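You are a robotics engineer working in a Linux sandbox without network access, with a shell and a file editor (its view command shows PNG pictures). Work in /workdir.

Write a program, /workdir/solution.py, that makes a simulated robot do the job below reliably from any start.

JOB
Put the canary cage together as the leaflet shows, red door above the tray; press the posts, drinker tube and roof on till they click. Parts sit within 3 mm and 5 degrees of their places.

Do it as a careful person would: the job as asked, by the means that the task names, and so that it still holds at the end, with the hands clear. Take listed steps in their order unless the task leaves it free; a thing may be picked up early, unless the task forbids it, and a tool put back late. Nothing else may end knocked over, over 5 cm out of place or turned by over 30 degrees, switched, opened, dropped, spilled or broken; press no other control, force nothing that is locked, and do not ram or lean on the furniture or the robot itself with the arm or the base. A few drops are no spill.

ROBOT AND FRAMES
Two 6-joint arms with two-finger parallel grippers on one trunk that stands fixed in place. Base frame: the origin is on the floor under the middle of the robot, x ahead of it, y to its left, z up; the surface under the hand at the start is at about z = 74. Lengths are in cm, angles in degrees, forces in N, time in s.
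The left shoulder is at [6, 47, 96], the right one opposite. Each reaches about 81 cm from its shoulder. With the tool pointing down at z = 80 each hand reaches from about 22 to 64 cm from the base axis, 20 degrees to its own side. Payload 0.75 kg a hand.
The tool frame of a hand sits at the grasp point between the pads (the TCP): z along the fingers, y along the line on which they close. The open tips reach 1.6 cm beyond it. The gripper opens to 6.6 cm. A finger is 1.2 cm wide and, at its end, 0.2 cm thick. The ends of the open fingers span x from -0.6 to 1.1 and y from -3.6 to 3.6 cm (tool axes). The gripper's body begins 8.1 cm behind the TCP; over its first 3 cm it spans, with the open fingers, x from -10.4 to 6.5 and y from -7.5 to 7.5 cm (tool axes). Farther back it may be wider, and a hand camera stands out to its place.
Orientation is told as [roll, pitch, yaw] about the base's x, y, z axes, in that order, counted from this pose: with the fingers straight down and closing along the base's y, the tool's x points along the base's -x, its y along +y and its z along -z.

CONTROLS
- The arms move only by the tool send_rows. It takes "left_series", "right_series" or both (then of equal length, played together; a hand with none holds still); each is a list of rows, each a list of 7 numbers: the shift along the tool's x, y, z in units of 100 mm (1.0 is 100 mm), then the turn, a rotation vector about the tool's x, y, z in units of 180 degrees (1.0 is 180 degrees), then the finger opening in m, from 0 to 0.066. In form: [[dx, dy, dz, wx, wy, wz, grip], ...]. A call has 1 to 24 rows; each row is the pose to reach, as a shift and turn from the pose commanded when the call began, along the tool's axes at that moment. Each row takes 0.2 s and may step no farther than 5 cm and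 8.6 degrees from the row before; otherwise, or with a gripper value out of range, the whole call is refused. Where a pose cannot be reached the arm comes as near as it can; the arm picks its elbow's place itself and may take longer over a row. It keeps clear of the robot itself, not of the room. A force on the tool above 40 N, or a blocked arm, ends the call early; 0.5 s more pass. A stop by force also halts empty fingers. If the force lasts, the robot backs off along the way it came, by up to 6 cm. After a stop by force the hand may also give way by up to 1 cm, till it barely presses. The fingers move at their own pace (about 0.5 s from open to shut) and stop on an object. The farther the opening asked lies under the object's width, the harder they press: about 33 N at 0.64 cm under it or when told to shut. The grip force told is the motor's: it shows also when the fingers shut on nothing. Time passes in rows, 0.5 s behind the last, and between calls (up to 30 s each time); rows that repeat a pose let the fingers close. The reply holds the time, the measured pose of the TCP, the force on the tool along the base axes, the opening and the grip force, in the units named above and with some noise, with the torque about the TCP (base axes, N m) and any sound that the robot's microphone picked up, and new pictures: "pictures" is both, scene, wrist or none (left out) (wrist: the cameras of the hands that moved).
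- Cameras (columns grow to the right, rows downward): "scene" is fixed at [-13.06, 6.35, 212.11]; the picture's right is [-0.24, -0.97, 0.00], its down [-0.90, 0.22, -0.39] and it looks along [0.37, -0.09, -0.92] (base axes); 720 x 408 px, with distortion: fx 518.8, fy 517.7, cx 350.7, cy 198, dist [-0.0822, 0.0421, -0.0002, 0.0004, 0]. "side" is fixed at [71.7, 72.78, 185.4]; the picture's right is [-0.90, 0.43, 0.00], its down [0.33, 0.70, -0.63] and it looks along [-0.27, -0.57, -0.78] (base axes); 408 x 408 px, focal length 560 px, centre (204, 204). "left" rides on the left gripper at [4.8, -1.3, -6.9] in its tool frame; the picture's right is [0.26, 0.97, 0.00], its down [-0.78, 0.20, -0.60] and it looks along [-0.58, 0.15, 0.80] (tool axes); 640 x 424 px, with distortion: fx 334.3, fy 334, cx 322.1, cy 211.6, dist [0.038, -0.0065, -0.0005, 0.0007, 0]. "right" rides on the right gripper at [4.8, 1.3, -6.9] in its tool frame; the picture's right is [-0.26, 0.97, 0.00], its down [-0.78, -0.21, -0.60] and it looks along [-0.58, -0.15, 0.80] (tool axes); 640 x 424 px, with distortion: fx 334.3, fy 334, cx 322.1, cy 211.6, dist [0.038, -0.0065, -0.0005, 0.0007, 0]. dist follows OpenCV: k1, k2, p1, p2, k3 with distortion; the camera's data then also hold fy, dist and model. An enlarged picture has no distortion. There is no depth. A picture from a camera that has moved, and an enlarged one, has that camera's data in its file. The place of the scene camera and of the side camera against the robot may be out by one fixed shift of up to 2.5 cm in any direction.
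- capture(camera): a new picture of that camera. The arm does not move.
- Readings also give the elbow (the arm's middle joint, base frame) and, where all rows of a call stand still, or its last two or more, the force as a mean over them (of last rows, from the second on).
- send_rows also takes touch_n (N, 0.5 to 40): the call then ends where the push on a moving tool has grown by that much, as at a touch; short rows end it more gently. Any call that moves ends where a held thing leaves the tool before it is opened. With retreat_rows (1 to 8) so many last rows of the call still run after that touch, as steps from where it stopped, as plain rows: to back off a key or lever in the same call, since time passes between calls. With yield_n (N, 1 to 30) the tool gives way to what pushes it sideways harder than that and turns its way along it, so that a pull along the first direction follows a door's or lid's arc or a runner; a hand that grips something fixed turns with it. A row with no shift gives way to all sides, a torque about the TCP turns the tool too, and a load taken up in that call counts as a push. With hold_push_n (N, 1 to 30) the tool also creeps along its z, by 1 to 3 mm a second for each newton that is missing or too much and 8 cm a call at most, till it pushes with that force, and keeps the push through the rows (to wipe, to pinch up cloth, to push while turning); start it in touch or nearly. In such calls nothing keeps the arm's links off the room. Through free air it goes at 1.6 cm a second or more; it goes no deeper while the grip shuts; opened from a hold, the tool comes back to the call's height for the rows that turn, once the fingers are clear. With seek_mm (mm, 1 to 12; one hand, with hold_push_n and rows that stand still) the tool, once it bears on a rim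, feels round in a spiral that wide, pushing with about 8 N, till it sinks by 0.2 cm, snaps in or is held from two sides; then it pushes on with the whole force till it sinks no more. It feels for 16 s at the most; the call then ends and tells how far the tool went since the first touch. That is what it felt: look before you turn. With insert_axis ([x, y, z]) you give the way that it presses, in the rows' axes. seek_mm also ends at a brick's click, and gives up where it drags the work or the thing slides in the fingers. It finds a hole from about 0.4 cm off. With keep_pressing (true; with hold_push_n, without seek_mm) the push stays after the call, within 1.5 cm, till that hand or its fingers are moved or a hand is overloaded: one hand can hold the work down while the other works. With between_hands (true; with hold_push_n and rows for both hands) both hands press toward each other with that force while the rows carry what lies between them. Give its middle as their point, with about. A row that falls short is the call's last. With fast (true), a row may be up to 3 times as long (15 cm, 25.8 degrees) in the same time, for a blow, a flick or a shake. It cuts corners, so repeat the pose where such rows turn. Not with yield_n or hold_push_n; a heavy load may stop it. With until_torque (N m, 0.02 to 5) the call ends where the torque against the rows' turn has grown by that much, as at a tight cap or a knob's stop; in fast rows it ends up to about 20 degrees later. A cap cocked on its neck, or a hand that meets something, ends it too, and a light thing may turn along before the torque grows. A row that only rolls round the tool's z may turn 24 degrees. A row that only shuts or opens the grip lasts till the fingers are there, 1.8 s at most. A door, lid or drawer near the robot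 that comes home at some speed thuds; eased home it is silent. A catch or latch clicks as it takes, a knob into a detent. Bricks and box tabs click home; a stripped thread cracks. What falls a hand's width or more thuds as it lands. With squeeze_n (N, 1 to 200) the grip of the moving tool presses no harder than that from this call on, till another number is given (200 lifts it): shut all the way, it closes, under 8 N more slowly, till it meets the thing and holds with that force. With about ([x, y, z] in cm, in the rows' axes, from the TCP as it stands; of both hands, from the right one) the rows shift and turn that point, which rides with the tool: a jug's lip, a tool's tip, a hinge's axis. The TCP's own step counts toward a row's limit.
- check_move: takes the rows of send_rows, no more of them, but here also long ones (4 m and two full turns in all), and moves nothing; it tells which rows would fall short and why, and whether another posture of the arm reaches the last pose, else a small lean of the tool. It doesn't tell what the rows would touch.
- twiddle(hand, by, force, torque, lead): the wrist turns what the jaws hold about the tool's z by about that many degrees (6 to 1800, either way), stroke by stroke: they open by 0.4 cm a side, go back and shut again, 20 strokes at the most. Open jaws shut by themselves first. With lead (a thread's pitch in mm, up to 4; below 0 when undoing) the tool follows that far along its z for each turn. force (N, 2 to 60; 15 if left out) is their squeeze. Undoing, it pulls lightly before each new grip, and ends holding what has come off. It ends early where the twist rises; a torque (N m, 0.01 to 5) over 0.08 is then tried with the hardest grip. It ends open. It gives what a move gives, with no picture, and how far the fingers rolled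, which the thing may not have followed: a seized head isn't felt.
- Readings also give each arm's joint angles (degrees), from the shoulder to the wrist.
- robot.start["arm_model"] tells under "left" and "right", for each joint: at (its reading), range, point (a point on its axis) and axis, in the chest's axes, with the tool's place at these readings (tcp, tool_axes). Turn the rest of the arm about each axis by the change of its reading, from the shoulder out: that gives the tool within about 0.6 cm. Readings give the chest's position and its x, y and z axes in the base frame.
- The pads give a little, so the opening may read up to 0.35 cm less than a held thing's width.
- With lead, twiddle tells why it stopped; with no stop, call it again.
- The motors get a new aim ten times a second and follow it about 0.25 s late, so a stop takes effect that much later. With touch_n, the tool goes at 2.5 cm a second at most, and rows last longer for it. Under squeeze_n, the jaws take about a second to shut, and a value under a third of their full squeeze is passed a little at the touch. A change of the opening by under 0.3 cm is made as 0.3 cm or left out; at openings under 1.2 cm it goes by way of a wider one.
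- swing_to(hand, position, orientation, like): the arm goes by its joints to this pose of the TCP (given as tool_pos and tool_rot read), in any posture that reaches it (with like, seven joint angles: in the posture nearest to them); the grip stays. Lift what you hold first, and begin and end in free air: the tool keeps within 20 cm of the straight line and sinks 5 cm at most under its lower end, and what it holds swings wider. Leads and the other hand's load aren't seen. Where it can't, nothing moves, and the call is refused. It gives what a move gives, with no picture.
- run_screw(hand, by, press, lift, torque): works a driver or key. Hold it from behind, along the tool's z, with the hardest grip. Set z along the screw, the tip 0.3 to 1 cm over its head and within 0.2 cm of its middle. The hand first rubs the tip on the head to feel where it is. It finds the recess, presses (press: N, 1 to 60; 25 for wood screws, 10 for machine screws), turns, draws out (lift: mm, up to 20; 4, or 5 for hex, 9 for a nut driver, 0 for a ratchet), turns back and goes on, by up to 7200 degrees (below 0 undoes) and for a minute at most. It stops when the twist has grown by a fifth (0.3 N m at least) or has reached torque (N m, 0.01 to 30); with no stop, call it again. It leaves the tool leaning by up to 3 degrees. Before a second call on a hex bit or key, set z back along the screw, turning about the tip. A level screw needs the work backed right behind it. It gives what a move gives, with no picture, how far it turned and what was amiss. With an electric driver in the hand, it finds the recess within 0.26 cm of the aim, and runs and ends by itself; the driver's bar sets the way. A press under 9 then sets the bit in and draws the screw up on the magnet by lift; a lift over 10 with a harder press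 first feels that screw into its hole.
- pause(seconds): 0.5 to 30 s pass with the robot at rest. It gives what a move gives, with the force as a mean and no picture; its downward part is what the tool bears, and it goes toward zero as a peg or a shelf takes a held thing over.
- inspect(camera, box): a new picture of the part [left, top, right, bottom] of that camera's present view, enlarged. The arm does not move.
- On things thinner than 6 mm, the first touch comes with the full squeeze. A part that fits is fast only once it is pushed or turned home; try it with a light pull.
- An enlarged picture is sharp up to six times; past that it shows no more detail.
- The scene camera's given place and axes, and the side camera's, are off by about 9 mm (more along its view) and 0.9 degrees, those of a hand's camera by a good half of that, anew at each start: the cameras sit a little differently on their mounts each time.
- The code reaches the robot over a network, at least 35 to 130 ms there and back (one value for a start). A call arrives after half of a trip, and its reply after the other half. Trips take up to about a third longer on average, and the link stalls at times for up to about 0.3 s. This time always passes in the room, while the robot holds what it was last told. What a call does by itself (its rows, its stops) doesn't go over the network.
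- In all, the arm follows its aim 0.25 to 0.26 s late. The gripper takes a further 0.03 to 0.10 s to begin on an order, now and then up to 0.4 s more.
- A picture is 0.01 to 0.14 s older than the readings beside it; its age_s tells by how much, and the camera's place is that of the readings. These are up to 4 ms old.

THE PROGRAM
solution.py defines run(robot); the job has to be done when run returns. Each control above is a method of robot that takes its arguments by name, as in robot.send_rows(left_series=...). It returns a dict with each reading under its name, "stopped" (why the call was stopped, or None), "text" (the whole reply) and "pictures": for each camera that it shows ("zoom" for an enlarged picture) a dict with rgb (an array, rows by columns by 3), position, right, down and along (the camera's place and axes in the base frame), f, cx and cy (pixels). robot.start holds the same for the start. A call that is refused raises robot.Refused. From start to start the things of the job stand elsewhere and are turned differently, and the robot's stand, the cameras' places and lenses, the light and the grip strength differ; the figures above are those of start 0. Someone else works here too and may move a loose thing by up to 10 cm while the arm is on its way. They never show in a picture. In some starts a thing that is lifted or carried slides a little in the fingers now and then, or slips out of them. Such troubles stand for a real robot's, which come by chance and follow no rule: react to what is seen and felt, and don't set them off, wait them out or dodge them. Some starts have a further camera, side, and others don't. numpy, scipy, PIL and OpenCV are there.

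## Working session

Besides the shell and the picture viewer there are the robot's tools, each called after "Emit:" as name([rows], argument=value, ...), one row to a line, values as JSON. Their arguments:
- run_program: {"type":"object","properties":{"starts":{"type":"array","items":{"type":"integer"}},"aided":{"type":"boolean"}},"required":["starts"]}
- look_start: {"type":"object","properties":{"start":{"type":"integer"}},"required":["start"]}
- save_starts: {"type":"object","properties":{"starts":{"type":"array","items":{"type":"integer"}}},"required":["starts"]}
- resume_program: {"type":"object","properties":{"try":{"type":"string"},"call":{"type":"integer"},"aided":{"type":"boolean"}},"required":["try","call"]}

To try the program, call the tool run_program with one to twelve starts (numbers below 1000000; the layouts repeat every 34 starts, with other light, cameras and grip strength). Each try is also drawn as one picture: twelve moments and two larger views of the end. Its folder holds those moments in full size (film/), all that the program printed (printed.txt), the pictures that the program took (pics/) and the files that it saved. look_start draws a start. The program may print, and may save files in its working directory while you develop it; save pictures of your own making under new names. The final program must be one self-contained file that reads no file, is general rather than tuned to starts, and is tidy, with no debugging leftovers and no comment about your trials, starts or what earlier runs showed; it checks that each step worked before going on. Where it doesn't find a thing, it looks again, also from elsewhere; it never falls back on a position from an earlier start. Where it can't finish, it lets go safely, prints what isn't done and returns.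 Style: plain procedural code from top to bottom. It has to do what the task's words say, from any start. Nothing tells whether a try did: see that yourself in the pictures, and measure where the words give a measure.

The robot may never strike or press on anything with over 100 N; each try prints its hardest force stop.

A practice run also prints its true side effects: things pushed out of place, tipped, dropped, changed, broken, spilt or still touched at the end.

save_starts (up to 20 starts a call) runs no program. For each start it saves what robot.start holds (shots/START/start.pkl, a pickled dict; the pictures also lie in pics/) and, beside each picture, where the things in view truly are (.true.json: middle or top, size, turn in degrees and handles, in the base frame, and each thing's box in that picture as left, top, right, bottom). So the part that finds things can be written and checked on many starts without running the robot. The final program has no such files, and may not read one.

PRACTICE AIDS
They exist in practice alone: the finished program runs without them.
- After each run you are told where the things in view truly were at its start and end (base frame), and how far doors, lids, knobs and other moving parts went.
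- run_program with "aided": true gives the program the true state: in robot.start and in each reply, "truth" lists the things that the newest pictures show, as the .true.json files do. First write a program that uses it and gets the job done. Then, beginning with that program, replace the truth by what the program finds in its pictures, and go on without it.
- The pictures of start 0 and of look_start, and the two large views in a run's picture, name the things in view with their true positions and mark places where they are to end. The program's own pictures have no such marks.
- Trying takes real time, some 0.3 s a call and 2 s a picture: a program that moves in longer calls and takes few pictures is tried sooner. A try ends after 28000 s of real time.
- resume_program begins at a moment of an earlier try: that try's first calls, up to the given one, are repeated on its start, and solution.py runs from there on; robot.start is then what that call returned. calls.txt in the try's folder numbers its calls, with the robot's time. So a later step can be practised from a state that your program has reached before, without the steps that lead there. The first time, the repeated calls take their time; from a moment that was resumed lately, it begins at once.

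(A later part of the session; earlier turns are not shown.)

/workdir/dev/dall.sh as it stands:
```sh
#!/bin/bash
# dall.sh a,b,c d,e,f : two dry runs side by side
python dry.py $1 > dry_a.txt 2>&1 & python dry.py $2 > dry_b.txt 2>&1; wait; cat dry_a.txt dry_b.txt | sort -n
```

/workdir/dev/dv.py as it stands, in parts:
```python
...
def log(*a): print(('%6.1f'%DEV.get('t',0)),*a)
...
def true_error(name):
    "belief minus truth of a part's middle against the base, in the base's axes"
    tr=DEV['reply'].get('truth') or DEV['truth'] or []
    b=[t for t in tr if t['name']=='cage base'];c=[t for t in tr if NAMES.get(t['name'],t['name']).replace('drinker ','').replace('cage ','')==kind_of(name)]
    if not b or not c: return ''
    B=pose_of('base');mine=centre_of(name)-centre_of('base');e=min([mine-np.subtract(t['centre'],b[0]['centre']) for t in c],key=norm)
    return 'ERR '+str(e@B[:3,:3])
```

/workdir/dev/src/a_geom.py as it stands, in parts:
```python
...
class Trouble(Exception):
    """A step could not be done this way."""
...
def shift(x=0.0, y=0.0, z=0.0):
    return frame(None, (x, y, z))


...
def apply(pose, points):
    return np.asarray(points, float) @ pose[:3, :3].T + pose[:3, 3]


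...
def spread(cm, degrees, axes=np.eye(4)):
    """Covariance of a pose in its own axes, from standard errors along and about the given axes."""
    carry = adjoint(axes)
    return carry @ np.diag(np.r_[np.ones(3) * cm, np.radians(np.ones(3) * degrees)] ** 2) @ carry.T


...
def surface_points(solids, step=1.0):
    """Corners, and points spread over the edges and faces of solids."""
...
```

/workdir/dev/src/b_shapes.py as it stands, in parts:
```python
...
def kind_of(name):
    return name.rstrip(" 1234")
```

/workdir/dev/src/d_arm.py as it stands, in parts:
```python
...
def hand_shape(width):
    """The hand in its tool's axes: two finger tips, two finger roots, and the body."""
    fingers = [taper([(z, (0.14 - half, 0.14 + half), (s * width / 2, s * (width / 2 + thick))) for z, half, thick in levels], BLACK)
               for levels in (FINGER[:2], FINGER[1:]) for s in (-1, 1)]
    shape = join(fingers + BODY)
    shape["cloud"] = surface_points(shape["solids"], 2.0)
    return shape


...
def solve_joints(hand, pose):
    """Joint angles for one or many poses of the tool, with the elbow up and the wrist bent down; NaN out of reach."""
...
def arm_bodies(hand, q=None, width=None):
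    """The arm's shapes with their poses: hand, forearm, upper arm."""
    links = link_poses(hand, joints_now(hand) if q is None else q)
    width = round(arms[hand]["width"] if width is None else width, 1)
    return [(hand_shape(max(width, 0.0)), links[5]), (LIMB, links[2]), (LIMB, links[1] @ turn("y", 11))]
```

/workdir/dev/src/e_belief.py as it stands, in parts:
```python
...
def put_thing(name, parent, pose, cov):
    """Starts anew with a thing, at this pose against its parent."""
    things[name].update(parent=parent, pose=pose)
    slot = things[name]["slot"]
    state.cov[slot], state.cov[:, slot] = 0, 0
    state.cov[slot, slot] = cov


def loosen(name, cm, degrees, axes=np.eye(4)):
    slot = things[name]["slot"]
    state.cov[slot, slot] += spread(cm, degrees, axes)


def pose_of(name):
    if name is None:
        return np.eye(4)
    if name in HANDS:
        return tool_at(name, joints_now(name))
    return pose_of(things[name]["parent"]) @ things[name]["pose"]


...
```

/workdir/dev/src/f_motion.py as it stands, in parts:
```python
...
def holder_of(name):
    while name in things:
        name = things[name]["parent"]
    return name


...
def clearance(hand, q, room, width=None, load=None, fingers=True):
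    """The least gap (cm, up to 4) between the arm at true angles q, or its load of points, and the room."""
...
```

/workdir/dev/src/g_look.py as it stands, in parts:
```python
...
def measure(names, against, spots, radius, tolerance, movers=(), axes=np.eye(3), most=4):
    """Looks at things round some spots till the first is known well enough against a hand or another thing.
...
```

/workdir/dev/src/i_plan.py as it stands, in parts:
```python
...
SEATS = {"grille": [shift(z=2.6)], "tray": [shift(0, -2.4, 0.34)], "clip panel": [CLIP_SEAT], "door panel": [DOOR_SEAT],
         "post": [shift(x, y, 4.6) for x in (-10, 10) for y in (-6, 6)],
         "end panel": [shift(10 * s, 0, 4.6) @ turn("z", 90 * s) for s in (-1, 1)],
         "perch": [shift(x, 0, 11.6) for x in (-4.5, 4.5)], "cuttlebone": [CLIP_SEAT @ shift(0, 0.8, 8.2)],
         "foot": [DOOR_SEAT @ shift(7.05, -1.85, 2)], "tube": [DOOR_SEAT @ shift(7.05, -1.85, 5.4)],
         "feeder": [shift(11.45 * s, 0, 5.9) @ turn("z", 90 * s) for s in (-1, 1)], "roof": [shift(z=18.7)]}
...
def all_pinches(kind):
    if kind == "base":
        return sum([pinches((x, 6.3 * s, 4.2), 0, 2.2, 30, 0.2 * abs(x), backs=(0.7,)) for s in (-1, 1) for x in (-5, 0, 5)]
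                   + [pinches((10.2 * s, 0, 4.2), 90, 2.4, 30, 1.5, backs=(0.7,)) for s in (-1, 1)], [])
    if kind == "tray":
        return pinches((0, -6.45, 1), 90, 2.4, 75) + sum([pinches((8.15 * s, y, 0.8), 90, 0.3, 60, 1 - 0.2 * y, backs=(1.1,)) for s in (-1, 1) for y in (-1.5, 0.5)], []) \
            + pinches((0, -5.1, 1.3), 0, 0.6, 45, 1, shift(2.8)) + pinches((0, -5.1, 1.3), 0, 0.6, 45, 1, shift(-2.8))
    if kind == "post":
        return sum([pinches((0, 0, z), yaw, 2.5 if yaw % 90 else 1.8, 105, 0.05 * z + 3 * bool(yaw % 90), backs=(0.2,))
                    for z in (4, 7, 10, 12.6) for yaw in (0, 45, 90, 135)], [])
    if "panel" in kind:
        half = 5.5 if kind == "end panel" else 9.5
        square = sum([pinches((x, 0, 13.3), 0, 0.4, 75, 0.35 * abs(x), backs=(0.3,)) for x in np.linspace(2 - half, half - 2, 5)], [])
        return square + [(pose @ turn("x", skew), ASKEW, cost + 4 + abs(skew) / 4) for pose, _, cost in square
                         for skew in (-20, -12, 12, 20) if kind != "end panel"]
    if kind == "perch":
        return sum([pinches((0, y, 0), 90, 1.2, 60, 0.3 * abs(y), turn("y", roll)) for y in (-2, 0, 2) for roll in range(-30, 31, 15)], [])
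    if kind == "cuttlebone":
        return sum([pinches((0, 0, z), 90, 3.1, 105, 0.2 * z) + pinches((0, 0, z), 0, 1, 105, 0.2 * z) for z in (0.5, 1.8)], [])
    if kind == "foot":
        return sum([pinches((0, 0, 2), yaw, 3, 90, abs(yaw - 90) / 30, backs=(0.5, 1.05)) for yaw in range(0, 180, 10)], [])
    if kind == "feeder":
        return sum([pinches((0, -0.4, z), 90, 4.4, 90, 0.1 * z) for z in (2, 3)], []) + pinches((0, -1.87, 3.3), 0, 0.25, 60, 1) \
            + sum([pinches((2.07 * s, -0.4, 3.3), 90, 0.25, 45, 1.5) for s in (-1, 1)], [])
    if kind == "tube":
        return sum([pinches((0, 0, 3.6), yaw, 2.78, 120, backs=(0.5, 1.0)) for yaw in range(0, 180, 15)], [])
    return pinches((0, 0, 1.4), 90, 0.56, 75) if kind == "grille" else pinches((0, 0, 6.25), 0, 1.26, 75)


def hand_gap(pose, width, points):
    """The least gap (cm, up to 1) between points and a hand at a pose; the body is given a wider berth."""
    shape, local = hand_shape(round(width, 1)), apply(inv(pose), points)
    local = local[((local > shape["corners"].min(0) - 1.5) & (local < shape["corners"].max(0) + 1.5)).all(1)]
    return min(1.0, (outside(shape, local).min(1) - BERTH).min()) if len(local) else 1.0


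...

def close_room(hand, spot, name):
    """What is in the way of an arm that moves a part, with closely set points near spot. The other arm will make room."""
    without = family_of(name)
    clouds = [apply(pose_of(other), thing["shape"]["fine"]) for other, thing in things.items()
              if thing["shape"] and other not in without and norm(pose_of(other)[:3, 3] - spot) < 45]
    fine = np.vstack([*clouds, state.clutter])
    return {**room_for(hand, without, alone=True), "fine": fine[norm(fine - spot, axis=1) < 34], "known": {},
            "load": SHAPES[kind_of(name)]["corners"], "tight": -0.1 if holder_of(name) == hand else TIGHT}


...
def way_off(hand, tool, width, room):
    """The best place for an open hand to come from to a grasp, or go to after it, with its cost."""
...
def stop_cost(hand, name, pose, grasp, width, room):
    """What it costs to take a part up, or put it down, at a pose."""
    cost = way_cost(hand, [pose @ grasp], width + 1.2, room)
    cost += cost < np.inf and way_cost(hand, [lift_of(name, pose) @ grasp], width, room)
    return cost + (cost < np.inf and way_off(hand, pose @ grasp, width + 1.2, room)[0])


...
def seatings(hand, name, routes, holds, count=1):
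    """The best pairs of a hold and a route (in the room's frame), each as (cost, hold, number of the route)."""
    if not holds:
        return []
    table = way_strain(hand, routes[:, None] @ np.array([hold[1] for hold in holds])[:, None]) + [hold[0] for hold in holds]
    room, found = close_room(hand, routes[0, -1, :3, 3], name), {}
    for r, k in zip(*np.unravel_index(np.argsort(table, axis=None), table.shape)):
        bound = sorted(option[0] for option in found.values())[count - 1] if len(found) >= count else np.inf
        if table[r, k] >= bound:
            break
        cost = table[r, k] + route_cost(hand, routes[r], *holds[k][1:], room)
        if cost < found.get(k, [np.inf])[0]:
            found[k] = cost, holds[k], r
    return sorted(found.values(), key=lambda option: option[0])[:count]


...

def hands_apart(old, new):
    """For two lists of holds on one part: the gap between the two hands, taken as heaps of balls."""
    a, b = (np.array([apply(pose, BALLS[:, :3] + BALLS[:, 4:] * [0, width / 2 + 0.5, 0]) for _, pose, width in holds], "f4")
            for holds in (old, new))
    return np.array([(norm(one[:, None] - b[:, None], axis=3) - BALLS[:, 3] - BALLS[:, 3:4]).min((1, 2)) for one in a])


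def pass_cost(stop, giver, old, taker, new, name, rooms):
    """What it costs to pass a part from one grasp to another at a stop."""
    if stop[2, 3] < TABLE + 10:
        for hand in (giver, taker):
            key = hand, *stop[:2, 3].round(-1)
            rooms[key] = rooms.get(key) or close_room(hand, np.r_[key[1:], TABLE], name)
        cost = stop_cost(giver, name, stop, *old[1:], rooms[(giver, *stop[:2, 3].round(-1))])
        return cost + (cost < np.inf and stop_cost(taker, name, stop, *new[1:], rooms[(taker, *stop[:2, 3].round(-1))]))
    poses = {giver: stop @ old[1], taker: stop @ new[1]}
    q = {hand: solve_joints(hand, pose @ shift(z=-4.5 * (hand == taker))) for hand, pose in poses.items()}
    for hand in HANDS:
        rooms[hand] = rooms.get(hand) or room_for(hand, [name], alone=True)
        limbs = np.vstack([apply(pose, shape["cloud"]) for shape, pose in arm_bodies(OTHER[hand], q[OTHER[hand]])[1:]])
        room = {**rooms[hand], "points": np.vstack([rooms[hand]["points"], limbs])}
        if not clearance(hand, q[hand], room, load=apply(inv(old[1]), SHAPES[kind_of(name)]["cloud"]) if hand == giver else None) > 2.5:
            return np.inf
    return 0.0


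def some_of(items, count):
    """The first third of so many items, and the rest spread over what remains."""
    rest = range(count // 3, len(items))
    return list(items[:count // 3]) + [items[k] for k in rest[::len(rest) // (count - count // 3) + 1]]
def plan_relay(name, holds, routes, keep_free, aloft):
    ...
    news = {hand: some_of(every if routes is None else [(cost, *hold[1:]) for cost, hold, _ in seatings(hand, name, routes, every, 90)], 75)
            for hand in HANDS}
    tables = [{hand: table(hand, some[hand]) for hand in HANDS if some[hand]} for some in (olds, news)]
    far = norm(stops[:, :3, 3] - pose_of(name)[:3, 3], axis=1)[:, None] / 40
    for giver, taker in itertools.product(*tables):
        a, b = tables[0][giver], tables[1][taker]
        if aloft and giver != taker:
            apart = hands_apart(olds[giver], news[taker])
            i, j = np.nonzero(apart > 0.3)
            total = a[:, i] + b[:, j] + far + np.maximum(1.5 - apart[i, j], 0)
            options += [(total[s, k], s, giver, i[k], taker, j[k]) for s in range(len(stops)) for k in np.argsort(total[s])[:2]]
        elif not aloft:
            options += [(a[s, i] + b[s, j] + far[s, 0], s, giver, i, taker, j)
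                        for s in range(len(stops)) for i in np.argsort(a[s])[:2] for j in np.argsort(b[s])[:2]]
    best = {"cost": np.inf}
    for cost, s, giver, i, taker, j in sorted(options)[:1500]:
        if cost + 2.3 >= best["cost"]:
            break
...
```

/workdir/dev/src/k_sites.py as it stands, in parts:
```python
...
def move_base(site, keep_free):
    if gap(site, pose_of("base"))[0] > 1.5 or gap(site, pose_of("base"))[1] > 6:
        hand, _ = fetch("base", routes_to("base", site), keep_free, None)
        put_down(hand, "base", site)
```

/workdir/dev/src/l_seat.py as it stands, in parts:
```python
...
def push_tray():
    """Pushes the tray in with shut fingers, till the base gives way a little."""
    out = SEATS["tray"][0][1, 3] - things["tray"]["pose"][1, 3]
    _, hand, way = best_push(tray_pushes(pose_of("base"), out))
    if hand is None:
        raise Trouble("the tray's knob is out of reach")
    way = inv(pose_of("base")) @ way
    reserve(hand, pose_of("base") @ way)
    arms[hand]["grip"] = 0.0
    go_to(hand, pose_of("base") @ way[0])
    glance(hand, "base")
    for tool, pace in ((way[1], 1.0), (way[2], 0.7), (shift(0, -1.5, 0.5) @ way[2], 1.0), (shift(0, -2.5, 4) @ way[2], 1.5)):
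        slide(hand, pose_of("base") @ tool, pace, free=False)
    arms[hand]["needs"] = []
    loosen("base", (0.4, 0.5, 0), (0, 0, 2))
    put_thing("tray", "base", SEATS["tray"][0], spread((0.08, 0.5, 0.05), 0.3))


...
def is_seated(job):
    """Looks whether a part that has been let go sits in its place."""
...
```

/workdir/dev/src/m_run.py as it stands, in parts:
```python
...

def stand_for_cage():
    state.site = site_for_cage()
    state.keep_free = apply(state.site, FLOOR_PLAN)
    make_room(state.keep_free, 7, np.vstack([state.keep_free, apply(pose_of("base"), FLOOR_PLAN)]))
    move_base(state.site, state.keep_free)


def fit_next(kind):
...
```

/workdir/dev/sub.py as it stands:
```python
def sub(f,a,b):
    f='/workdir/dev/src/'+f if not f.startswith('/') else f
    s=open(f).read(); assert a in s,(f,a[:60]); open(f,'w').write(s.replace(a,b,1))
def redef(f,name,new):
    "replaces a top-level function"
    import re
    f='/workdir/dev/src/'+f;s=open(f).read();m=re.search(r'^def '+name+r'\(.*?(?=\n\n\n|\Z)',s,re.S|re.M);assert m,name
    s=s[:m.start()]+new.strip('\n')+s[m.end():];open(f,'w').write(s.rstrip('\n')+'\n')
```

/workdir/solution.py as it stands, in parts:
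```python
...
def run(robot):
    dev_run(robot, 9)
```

```bash
cd /workdir/dev; python - <<'E'
from sub import *
s=open('src/i_plan.py').read();a=s.index('BALLS = ');b=s.index('\n\n\n',a);open('src/i_plan.py','w').write(s[:a].rstrip('\n')+s[b:])
sub('d_arm.py','''    shape["cloud"] = surface_points(shape["solids"], 2.0)
    return shape''','''    shape["cloud"] = surface_points(shape["solids"], 2.0)
    shape["fine"] = np.vstack([shape["cloud"], surface_points(fingers[:2], 0.7)])
    return shape''')
redef('i_plan.py','hands_apart','''
def hands_apart(old, new):
    """For two lists of holds on one part: the gaps (cm, up to 1) between the two hands, both a little open."""
    clouds = [apply(pose, hand_shape(round(width + 1.2, 1))["fine"]) for _, pose, width in new]
    return np.array([[hand_gap(pose, width + 0.8, cloud) for cloud in clouds] for _, pose, width in old])
''')
sub('i_plan.py','''            i, j = np.nonzero(apart > 0.3)
            total = a[:, i] + b[:, j] + far + np.maximum(1.5 - apart[i, j], 0)''','''            i, j = np.nonzero(apart > 0.5)
            total = a[:, i] + b[:, j] + far + 4 * (1 - apart[i, j])''')
sub('i_plan.py','''    fine = np.vstack([*clouds, state.clutter])
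''','''    if holder_of(name) == OTHER[hand] and not planned:
        clouds.append(apply(pose_of(OTHER[hand]), hand_shape(round(arms[OTHER[hand]]["width"], 1))["fine"]))
    fine = np.vstack([*clouds, state.clutter])
''')
sub('i_plan.py','def close_room(hand, spot, name):','def close_room(hand, spot, name, planned=False):')
sub('i_plan.py','room, found = close_room(hand, routes[0, -1, :3, 3], name), {}','room, found = close_room(hand, routes[0, -1, :3, 3], name, True), {}')
redef('i_plan.py','pass_cost','''
def pass_cost(stop, giver, old, taker, new, name, rooms):
    """What it costs to pass a part from one grasp to another at a stop."""
    cost, spot = 0.0, stop[:3, 3].round(-1)
    for hand, (_, grasp, width), (_, facing, span) in ((giver, old, new), (taker, new, old)):
        if (hand, *spot) not in rooms:
            rooms[(hand, *spot)] = close_room(hand, spot, name, True)
        room = rooms[(hand, *spot)]
        if stop[2, 3] < TABLE + 10:
            cost += stop_cost(hand, name, stop, grasp, width, room)
        else:
            q, load = solve_joints(hand, stop @ grasp), apply(inv(grasp), SHAPES[kind_of(name)]["cloud"])
            bodies = arm_bodies(OTHER[hand], solve_joints(OTHER[hand], stop @ facing), span + 0.8)
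            limbs = np.vstack([apply(pose, shape["cloud"]) for shape, pose in bodies[1:]])
            if not clearance(hand, q, {**room, "points": np.vstack([room["points"], limbs])}, width, load) > 2.5:
                return np.inf
            room = {**room, "known": {}, "fine": np.vstack([room["fine"], apply(bodies[0][1], bodies[0][0]["fine"])])}
            cost += way_off(hand, stop @ grasp, width + 1.0, room)[0]
        if cost == np.inf:
            break
    return cost
''')
sub('m_run.py','''    move_base(state.site, state.keep_free)
''','''    move_base(state.site, state.keep_free)
    close_tray()
''')
sub('m_run.py','def stand_for_cage():','''def close_tray():
    for _ in range(3):
        loosen("tray", (0, 0.6, 0), 0)
        knob = apply(pose_of("tray"), [(0, -6.4, 1)])
        measure(["tray", "base"], "base", knob, 11, 0.07, HANDS, pose_of("base")[:3, 1:2].T)
        out = SEATS["tray"][0][1, 3] - things["tray"]["pose"][1, 3]
        log("tray out", out, true_error("tray"))
        if out < 0.17:
            return
        push_tray()
    raise Trouble("the tray is not home")


def stand_for_cage():''')
sub('l_seat.py','''    if kind == "tray":
        push_tray()
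    if not is_seated(job):
        raise Trouble(f"the {kind} is not in its place")
    put_thing(name, "base", things[name]["pose"], spread(0.04, 0.2))
''','''    if kind == "tray":
        push_tray()
    if not is_seated(job):
        raise Trouble(f"the {kind} is not in its place")
    if kind == "post":
        put_thing(name, "base", seat @ twin, spread(0.02, 0.15))
''')
sub('l_seat.py','spread((0.08, 0.5, 0.05), 0.3))','spread((0.08, 0.25, 0.05), 0.3))')
sub('l_seat.py','put_thing("tray", "base", SEATS["tray"][0], ','put_thing("tray", "base", SEATS["tray"][0] @ shift(y=-0.1), ')
E
sed -i 's/dev_run(robot, 9)/dev_run(robot, 13)/' ../solution.py; (timeout 900 ./dall.sh 4,5,7,8 0,1,2,10 > dall.txt &) ; sleep 1
```

```text
(no output)
```

Emit:
resume_program(try="021_start3", call=129, aided=true)

```text
start 3: the program ran to its end; ended at 725 s after 227 calls; force stops 0; side effects: none; picture: runs/022_start3/film.png
truly, at the start (base frame, cm): cage base middle [40.8, -7.1, 76.3], turned 83.0 degrees; dirt tray middle [25.0, 21.1, 75.0], turned -92.0 degrees; floor grille middle [22.9, -21.9, 75.1], turned -84.0 degrees; door panel middle [52.4, 24.6, 81.5], turned -66.0 degrees; clip panel middle [55.2, 25.9, 81.5], turned 114.0 degrees; end panel middle [44.2, 28.8, 81.5], turned -66.0 degrees; end panel middle [50.1, 15.7, 81.5], turned -66.0 degrees; perch middle [32.0, -31.8, 75.8], turned 2.0 degrees; perch middle [35.6, -31.7, 75.8], turned 2.0 degrees; cuttlebone middle [42.6, -51.2, 77.5], turned -85.0 degrees; seed feeder middle [24.4, -39.4, 76.0], turned 25.0 degrees; seed feeder middle [25.0, -56.2, 76.0], turned -96.0 degrees; drinker foot middle [24.3, -2.8, 76.1], turned -14.0 degrees; corner post middle [56.3, 1.1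, 83.0], turned -96.0 degrees; corner post middle [55.8, -3.9, 83.0], turned -96.0 degrees; corner post middle [55.3, -8.9, 83.0], turned -96.0 degrees
truly, at the end (base frame, cm): cage base middle [34.1, -2.2, 76.3], turned -90.0 degrees; dirt tray middle [31.6, -2.2, 75.4], turned -90.0 degrees; floor grille middle [34.2, -2.2, 77.7], turned 90.0 degrees; door panel middle [28.6, -2.2, 85.5], turned -90.0 degrees; clip panel middle [39.3, -2.3, 85.5], turned 90.0 degrees; end panel middle [34.1, 7.7, 85.5], turned -180.0 degrees; end panel middle [34.1, -12.2, 85.5], turned 179.0 degrees; perch middle [32.0, -31.8, 75.8], turned 2.0 degrees; perch middle [35.6, -31.7, 75.8], turned 2.0 degrees; cuttlebone middle [42.6, -51.2, 77.5], turned -85.0 degrees; seed feeder middle [24.4, -39.4, 76.0], turned 25.0 degrees; seed feeder middle [25.0, -56.2, 76.0], turned -96.0 degrees; drinker foot middle [33.7, 36.2, 76.1], turned -40.0 degrees; corner post middle [28.1, -12.2, 85.3], turned 179.0 degrees; corner post middle [28.2, 7.8, 85.3], turned 180.0 degrees; corner post middle [40.1, -12.3, 85.3], turned -179.0 degrees
done 13
```

```bash
cd /workdir/dev; ls; wc -l src/*.py; cat dall.txt | tail -60; ls ../runs | tail -5
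```

```text
__pycache__
armdata.pkl
cp.py
dall.sh
dall.txt
dry
dry.py
dry_a.txt
dry_b.txt
dv.py
ev.py
exp.py
fd.pkl
hv.py
kin0.py
lay
lg.sh
lib0.py
m.py
m_cuttle.py
m_feeder.py
m_fing.py
m_foot.py
m_grille.py
m_panel.py
m_perch.py
m_post.py
m_rack.py
m_roof.py
m_tray.py
m_tube.py
mont.py
o.png
o1.png
o1.txt
o2.txt
ortho.py
ortho0.png
ortho1.png
ov
ovs.py
p.prof
plot.py
rot.py
scenes0.png
scenes1.png
scenes2.png
scenes3.png
scenes4.png
scenes5.png
src
sub.py
t.py
t2.py
ts.py
vw.py
wb.py
why.py
   213 src/a_geom.py
   145 src/b_shapes.py
   209 src/c_vision.py
    86 src/d_arm.py
   117 src/e_belief.py
   256 src/f_motion.py
   209 src/g_look.py
   221 src/h_survey.py
   303 src/i_plan.py
   151 src/j_hands.py
   108 src/k_sites.py
   190 src/l_seat.py
    67 src/m_run.py
  2275 total
0 cpu 126 t 523 grips 19 ["17 feeder: the arms can't bring the feeder to its place"]
1 cpu 126 t 497 grips 19 ["17 feeder: the arms can't bring the feeder to its place"]
2 cpu 120 t 513 grips 19 ["17 feeder: the arms can't bring the feeder to its place"]
4 cpu 142 t 558 grips 20 ["17 feeder: the arms can't bring the feeder to its place"]
5 cpu 119 t 520 grips 18 ["17 feeder: the arms can't bring the feeder to its place"]
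7 cpu 111 t 519 grips 18 ["17 feeder: the arms can't bring the feeder to its place"]
8 cpu 152 t 677 grips 26 []
10 cpu 107 t 510 grips 18 ["17 feeder: the arms can't bring the feeder to its place"]
018_start3
019_start3
020_start3
021_start3
022_start3
```

```bash
cd /workdir/dev; cat src/a_geom.py src/b_shapes.py
```

```text
import itertools
from functools import lru_cache
from types import SimpleNamespace

import cv2
import numpy as np
from numpy.linalg import inv, norm
from scipy.spatial import ConvexHull, cKDTree
from scipy.spatial.transform import Rotation

cv2.setNumThreads(1)

TABLE = 74.0
HANDS = ("left", "right")
OTHER = {"left": "right", "right": "left"}

state = SimpleNamespace()
arms = {}
things = {}


class Trouble(Exception):
    """A step could not be done this way."""


# ---------------------------------------------------------------- poses (cm, degrees)

def frame(rot=None, pos=(0, 0, 0)):
    pose = np.eye(4)
    if rot is not None:
        pose[:3, :3] = rot
    pose[:3, 3] = pos
    return pose


def shift(x=0.0, y=0.0, z=0.0):
    return frame(None, (x, y, z))


def turn(axis, degrees):
    c, s = np.cos(np.radians(degrees)), np.sin(np.radians(degrees))
    i, j = {"x": (1, 2), "y": (2, 0), "z": (0, 1)}[axis]
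    pose = np.eye(4)
    pose[i, i], pose[i, j], pose[j, i], pose[j, j] = c, -s, s, c
    return pose


def twist(vector):
    """Pose from a shift (cm) and a rotation vector (radians)."""
    return frame(cv2.Rodrigues(np.array(vector[3:], float))[0], vector[:3])


def untwist(pose):
    return np.r_[pose[:3, 3], Rotation.from_matrix(pose[:3, :3]).as_rotvec()]


def apply(pose, points):
    return np.asarray(points, float) @ pose[:3, :3].T + pose[:3, 3]


def skew(v):
    return np.array([[0, -v[2], v[1]], [v[2], 0, -v[0]], [-v[1], v[0], 0.0]])


def adjoint(pose):
    """Maps a small motion in the axes of pose to the same motion in its parent's axes."""
    matrix = np.zeros((6, 6))
    matrix[:3, :3] = matrix[3:, 3:] = pose[:3, :3]
    matrix[:3, 3:] = skew(pose[:3, 3]) @ pose[:3, :3]
    return matrix


def gap(a, b):
    """Distance (cm) and angle (degrees) between two poses."""
    cosine = (np.sum(a[:3, :3] * b[:3, :3]) - 1) / 2
    return norm(a[:3, 3] - b[:3, 3]), np.degrees(np.arccos(np.clip(cosine, -1, 1)))


def blend(a, b, part):
    return a @ twist(untwist(inv(a) @ b) * part)


def spread(cm, degrees, axes=np.eye(4)):
    """Covariance of a pose in its own axes, from standard errors along and about the given axes."""
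    carry = adjoint(axes)
    return carry @ np.diag(np.r_[np.ones(3) * cm, np.radians(np.ones(3) * degrees)] ** 2) @ carry.T


def yaw_of(pose):
    return np.degrees(np.arctan2(pose[1, 0], pose[0, 0]))


def wrap(degrees, period=360):
    return (degrees + period / 2) % period - period / 2


DOWN = turn("y", 180)


# ---------------------------------------------------------------- shapes made of convex solids

GREEN, WHITE, YELLOW, BLUE, PALE, WOOD, BLACK, RED, PINE = range(9)


def solid(points, colour):
    points = np.array(points, float)
    planes = ConvexHull(points).equations
    alike = np.abs(planes[:, None] - planes).max(2) < 1e-6
    return {"points": points, "planes": planes[~np.tril(alike, -1).any(1)], "colour": colour}


def box(xs, ys, zs, colour):
    return solid(list(itertools.product(xs, ys, zs)), colour)


def taper(levels, colour):
    """Solid through rectangles, each (z, xs, ys)."""
    return solid([(x, y, z) for z, xs, ys in levels for x in xs for y in ys], colour)


def rod(rings, colour, pose=np.eye(4), sides=16, aspect=1.0):
    """Round solid about the z axis of pose, through rings of (z, radius)."""
    angles = np.arange(sides) * 2 * np.pi / sides
    points = [(r * np.cos(a), aspect * r * np.sin(a), z) for z, r in rings for a in angles]
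    return solid(apply(pose, points), colour)


def moved(solids, pose):
    return [solid(apply(pose, s["points"]), s["colour"]) for s in solids]


def mirrored(solids, axis=0):
    """The solids and their mirror images along an axis."""
    return solids + moved(solids, np.diag(np.where(np.arange(4) == axis, -1.0, 1.0)))


def join(solids):
    return {"solids": solids, "planes": np.vstack([s["planes"] for s in solids]),
            "first": np.cumsum([0] + [len(s["planes"]) for s in solids[:-1]]),
            "colours": np.array([s["colour"] for s in solids]), "corners": np.vstack([s["points"] for s in solids])}


def outside(shape, points):
    """How far each point lies outside each solid of the shape (a little less than that off a corner)."""
    return np.maximum.reduceat(shape["planes"][:, :3] @ points.T + shape["planes"][:, 3:], shape["first"])


def edge_points(solids, step):
    """Points along the solids' edges, each with the edge's direction, its two faces' normals and its colour."""
    rows = []
    for s in solids:
        on = np.abs(s["points"] @ s["planes"][:, :3].T + s["planes"][:, 3]) < 1e-6
        a, b = np.nonzero(np.triu(on.T.astype(int) @ on.astype(int), 1) >= 2)
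        na, nb = s["planes"][a, :3], s["planes"][b, :3]
        along = np.cross(na, nb)
        along /= norm(along, axis=1)[:, None]
        for k, ends in enumerate(s["points"][both] for both in (on[:, a] & on[:, b]).T):
            p, q = ends[np.argmin(ends @ along[k])], ends[np.argmax(ends @ along[k])]
            count = int(norm(q - p) / step) + 1
            rest = np.r_[along[k], na[k], nb[k], s["colour"], norm(q - p) / count]
            rows.append(np.c_[p + np.outer(np.arange(0.5, count) / count, q - p), np.tile(rest, (count, 1))])
    return np.vstack(rows)


def surface_points(solids, step=1.0):
    """Corners, and points spread over the edges and faces of solids."""
    points = [s["points"] for s in solids] + [edge_points(solids, step)[:, :3]]
    for s in solids:
        spans = [np.arange(low + step / 2, high, step) for low, high in zip(s["points"].min(0), s["points"].max(0))]
        grid = np.stack(np.meshgrid(*spans), -1).reshape(-1, 3)
        height = grid @ s["planes"][:, :3].T + s["planes"][:, 3]
        on_face = grid - height.max(1)[:, None] * s["planes"][height.argmax(1), :3]
        points.append(on_face[(height.max(1) < 0) & (height.max(1) > -step)])
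    points = np.vstack(points)
    return points[np.unique(np.round(points / step * 2), axis=0, return_index=True)[1]]


def make_shape(solids, step=0.25, unseen=()):
    """Joins solids, and lays points along those of their edges that can show in a picture.

    Unseen solids stand for wires and the like: they are in the way of a hand, but not of a look."""
    shape, rows = join(solids), edge_points(solids, step)
    point, along, na, nb = rows[:, 0:3], rows[:, 3:6], rows[:, 6:9], rows[:, 9:12]
    probes = (np.cross(along, na) - 0.1 * na, np.cross(nb, along) - 0.1 * nb, na + nb)
    alike = shape["colours"][:, None] == rows[:, 12]
    buried = np.sum([((outside(shape, point + 0.01 * probe) < 0) & alike).any(0) for probe in probes], axis=0)
    keep = buried % 2 == 0
    shape.update(point=point[keep], along=along[keep], na=na[keep], nb=nb[keep], colour=rows[keep, 12].astype(int),
                 length=rows[keep, 13], hollow=buried[keep] == 2, cloud=surface_points([*solids, *unseen], 1.5),
                 fine=surface_points([*solids, *unseen], 0.5), whole=join([*solids, *unseen]), unseen=list(unseen))
    return shape


def middle_of(shape):
    return (shape["corners"].min(0) + shape["corners"].max(0)) / 2


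def radius_of(shape):
    return norm(shape["corners"] - middle_of(shape), axis=1).max()


def cast(shape, origin, rays):
    """Where (as a multiple of each ray) the rays first meet the shape, and the colour there."""
    height = (shape["planes"][:, :3] @ origin + shape["planes"][:, 3]).astype("f4")
    slope = shape["planes"][:, :3].astype("f4") @ rays.T.astype("f4")
    slope[slope == 0] = 1e-12
    reach = -height[:, None] / slope
    enter = np.maximum.reduceat(np.where(slope < 0, reach, np.float32(0)), shape["first"])
    leave = np.minimum.reduceat(np.where(slope > 0, reach, np.float32(1e6)), shape["first"])
    enter[(enter >= leave) | (enter == 0)] = np.inf
    nearest = enter.argmin(0)
    reach = enter[nearest, np.arange(len(rays))]
    return reach, np.where(np.isfinite(reach), shape["colours"][nearest], -1)


# ---------------------------------------------------------------- the parts, each upright in its own frame
# The cage's frame is the base's: at the middle of its underside, x along it, the tray slot towards -y.

def base_shape():
    ends = [box((8.42, 11.4), (-7.4, 7.4), (0.3, 2.6), GREEN), box((9, 9.48), (-7.4, 7.4), (2.6, 4.6), GREEN),
            box((10.52, 11.4), (-7.4, 7.4), (2.6, 4.6), GREEN)]
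    ends += [box((9.48, 10.52), ys, (2.6, 4.6), GREEN) for ys in ((-7.4, -6.52), (-5.48, 5.48), (6.52, 7.4))]
    return make_shape([box((-11.4, 11.4), (-7.4, 7.4), (0.03, 0.3), GREEN), box((-9, 9), (5.2, 7.4), (0.3, 4.6), GREEN),
                       box((-9, 9), (-7.4, -5.2), (2.1, 4.6), GREEN), *mirrored(ends)])


def grille_shape():
    rim = mirrored([box((8.3, 8.9), (-5.1, 5.1), (0, 0.4), WHITE)]) + mirrored([box((-8.9, 8.9), (4.6, 5.1), (0, 0.4), WHITE)], 1)
    return make_shape([box((-0.6, 0.6), (-5.1, 5.1), (0, 0.4), WHITE), box((-0.28, 0.28), (-1.58, 1.58), (0.4, 2.2), WHITE), *rim],
                      unseen=[box((-8.3, 8.3), (-4.6, 4.6), (0.1, 0.3), WHITE)])


def tray_shape():
    nose = solid([(x, 6.8, z) for x in (-8.3, 8.3) for z in (0, 1.5)] + [(x, 7.4, z) for x in (-8.05, 8.05) for z in (0.15, 1.35)], WHITE)
    return make_shape([box((-8.3, 8.3), (-5, 6.8), (0, 0.2), WHITE), box((-9, 9), (-5.4, -5), (0, 2), WHITE), nose,
                       box((-1.2, 1.2), (-7.4, -5.4), (0.3, 1.7), WHITE), box((-8.3, 8.3), (-5, -4.8), (0, 1.5), WHITE),
                       *mirrored([box((8, 8.3), (-5, 6.8), (0, 1.5), WHITE)])])


def post_solids():
    """The post's frame lies at the top of its peg."""
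    rib = taper([(z, (gap, 0.9), (gap, 0.9)) for z, gap in ((0, 0.25), (13.6, 0.25), (14.1, 0.4))], GREEN)
    return [box((-0.4, 0.4), (-0.4, 0.4), (0, 14.1), GREEN), rod([(14.1, 0.35), (15.05, 0.35), (15.2, 0.2)], GREEN, sides=12),
            *mirrored(mirrored([rib]), 1)]


def post_shape():
    peg = taper([(z, (-half, half), (-half, half)) for z, half in ((0, 0.5), (-1.45, 0.5), (-1.7, 0.33))], GREEN)
    return make_shape([*post_solids(), peg], 0.2)


def panel_frame(half):
    wedge = taper([(0, (0.25 - half, half - 0.25), (-0.06, 0.06)), (0.4, (-half, half), (-0.2, 0.2)), (1, (-half, half), (-0.2, 0.2))], WHITE)
    return [wedge, box((-half, half), (-0.2, 0.2), (12.7, 13.9), WHITE), *mirrored([box((half - 0.8, half), (-0.2, 0.2), (1, 12.7), WHITE)])]


def window(left, right, sill, top):
    return [box(xs, (-0.2, 0.2), zs, WHITE) for xs, zs in (
        ((left - 0.3, right + 0.3), (sill - 0.8, sill)), ((left - 0.3, right + 0.3), (top, top + 0.3)),
        ((left - 0.3, left), (sill, top)), ((right, right + 0.3), (sill, top)))]


def wires(half, left=0.0, right=0.0, sill=5.0, top=5.0):
    spans = [((-half, left), (1, 12.7)), ((right, half), (1, 12.7)), ((-half, half), (1, sill)), ((-half, half), (top, 12.7))]
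    return [box(xs, (-0.08, 0.08), zs, WHITE) for xs, zs in spans]


def cradles():
    cheek = taper([(z, (inner, 0.95), (-0.1, 1.2)) for z, inner in ((6.4, 0.65), (7.5, 0.65), (7.9, 0.87))], GREEN)
    return mirrored(moved([box((-0.95, 0.95), (-0.1, 1.2), (6, 6.4), GREEN), *mirrored([cheek])], shift(4.5)))


def clip_panel_shape():
    clip = [box((-2, 2), (-0.2, 1.7), (4.4, 4.7), YELLOW), box((-2, 2), (-0.2, 0.2), (4.7, 7), YELLOW),
            box((-2, 2), (1.4, 1.7), (4.7, 7), YELLOW), *mirrored([box((1.7, 2), (0.2, 1.4), (4.7, 7), YELLOW)])]
    return make_shape([*panel_frame(9.5), *cradles(), *clip], unseen=wires(8.7))


def door_panel_shape():
    door = [box((-0.7, 0.7), (-0.4, 0), (8.9, 9.9), RED), box((-2.75, 2.75), (-0.25, -0.1), (9.7, 9.85), RED),
            *mirrored([box((2.6, 2.75), (-0.25, -0.1), (1.2, 9.7), RED)])]
    return make_shape([*panel_frame(9.5), *cradles(), *door, *window(6.1, 8, 4.4, 8.2)], unseen=wires(8.7, 6.1, 8, 4.4, 8.2))


def end_panel_shape():
    return make_shape([*panel_frame(5.5), *window(-1.9, 1.9, 5, 9.2)], unseen=wires(4.7, -1.9, 1.9, 5, 9.2))


def perch_solid():
    return rod([(-5.65, 0.5), (-5.55, 0.6), (5.55, 0.6), (5.65, 0.5)], WOOD, turn("x", 90))


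def cuttlebone_shape():
    rings = [(0, 0.82, 0.26), (0.4, 1.18, 0.36), (1.1, 1.45, 0.45), (2.2, 1.58, 0.5)]
    angles = np.arange(12) * np.pi / 6
    return make_shape([solid([(wide * np.cos(a), thick * np.sin(a), s * (3.5 - z))
                              for z, wide, thick in rings for a in angles for s in (-1, 1)], WHITE)], 0.15)


def foot_shape():
    hook = taper([(z, (-0.7, 0.7), (inner, 2.4)) for z, inner in ((2.4, 2.1), (1.9, 2.1), (1.6, 2.25))], BLUE)
    trough = [box((-0.7, 0.7), (1.6, 3.8), (2.4, 2.65), BLUE), box((-0.7, 0.7), (1.6, 1.84), (2.4, 3.4), BLUE),
              box((-0.7, 0.7), (3.56, 3.8), (2.4, 3.4), BLUE), *mirrored([box((0.46, 0.7), (1.6, 3.8), (2.4, 3.4), BLUE)])]
    return make_shape([rod([(0, 1.5), (3.4, 1.5)], BLUE, sides=24), rod([(3.4, 1.05), (4.05, 1.05), (4.2, 0.9)], BLUE, sides=20),
                       box((-0.8, 0.8), (1, 1.6), (0, 3.4), BLUE), hook, *trough], 0.12)


def feeder_shape():
    hook = taper([(z, (-1.6, 1.6), (inner, 2)) for z, inner in ((3.7, 1.7), (3.2, 1.7), (2.9, 1.85))], YELLOW)
    return make_shape([box((-2.2, 2.2), (-2, 1.2), (0, 0.3), YELLOW), box((-2.2, 2.2), (-2, -1.75), (0, 4), YELLOW),
                       box((-2.2, 2.2), (0.95, 1.2), (0, 4), YELLOW), *mirrored([box((1.95, 2.2), (-2, 1.2), (0, 4), YELLOW)]),
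                       box((-1.6, 1.6), (1.2, 2), (3.7, 4), YELLOW), hook], 0.15)


def roof_shape():
    rim = mirrored([box((9.2, 11.2), (-7.2, 7.2), (0, 0.6), GREEN)]) + mirrored([box((-11.2, 11.2), (5.4, 7.2), (0, 0.6), GREEN)], 1)
    dome = taper([(z, (-9.3, 9.3), (-half, half)) for z, half in ((0.6, 5.6), (2, 4.9), (3.2, 3.3), (3.9, 0.8))], WHITE)
    return make_shape([*rim, box((-3.12, 3.12), (-0.63, 0.63), (5.62, 6.86), GREEN),
                       *mirrored([box((2.42, 2.98), (-0.35, 0.35), (3.9, 5.62), GREEN)])], unseen=[dome])


def perch_rack_solids():
    bar = [box((-3, 3), (3.6, 4.4), (0.6, 1.2), WOOD), box((-1.15, 1.15), (3.6, 4.4), (1.2, 1.8), WOOD),
           *mirrored([box((2.45, 3), (3.6, 4.4), (1.2, 1.8), WOOD)])]
    holder = [box((-1.4, 1.4), ys, (0.6, 2.8), WOOD) for ys in ((-12.2, -11.7), (-8.3, -7.8))]
    return [box((-3, 3), (-12.5, 7), (0, 0.6), WOOD), *mirrored(bar, 1), *holder,
            *mirrored([box((0.6, 1.4), (-12.2, -7.8), (0.6, 2.8), WOOD)])]


def panel_rack_shape():
    blocks = [box((-13.05, 13.05), ys, (0.6, 2.5), WOOD) for ys in ((0.26, 4.6), (5.1, 7.25))]
    return make_shape([box((-13.05, 13.05), (-7.25, 7.25), (0, 0.6), WOOD), *mirrored(blocks, 1)], 0.4)


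def post_rack_shape():
    return make_shape([box((-2.2, 2.2), (-10, 10), (0, 2.3), WOOD)], 0.4)


def tube_shape():
    return make_shape([rod([(0, 1.39), (5.65, 1.39), (6.12, 1.1)], PALE, sides=24)], 0.15)


SHAPES = {"base": base_shape(), "grille": grille_shape(), "tray": tray_shape(), "post": post_shape(),
          "clip panel": clip_panel_shape(), "door panel": door_panel_shape(), "end panel": end_panel_shape(),
          "perch": make_shape([perch_solid()], 0.15), "cuttlebone": cuttlebone_shape(), "foot": foot_shape(),
          "feeder": feeder_shape(), "tube": tube_shape(), "roof": roof_shape(), "post rack": post_rack_shape(),
          "panel rack": panel_rack_shape(), "perch rack": make_shape(perch_rack_solids())}

RACKED = {
    "post rack": {f"post {k + 1}": shift(0, 5 * k - 7.5, 2.3) for k in range(4)},
    "panel rack": {"end panel 1": shift(-7.2, -4.85, 0.6) @ turn("x", 2), "end panel 2": shift(7.2, -4.85, 0.6) @ turn("x", 2),
                   "door panel": shift(0, 0, 0.6) @ turn("x", -1.8),
                   "clip panel": shift(0, 4.85, 0.6) @ turn("z", 180) @ turn("x", -3)},
    "perch rack": {"perch 1": shift(-1.8, 0, 1.8), "perch 2": shift(1.8, 0, 1.8)}}


def kind_of(name):
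    return name.rstrip(" 1234")
```

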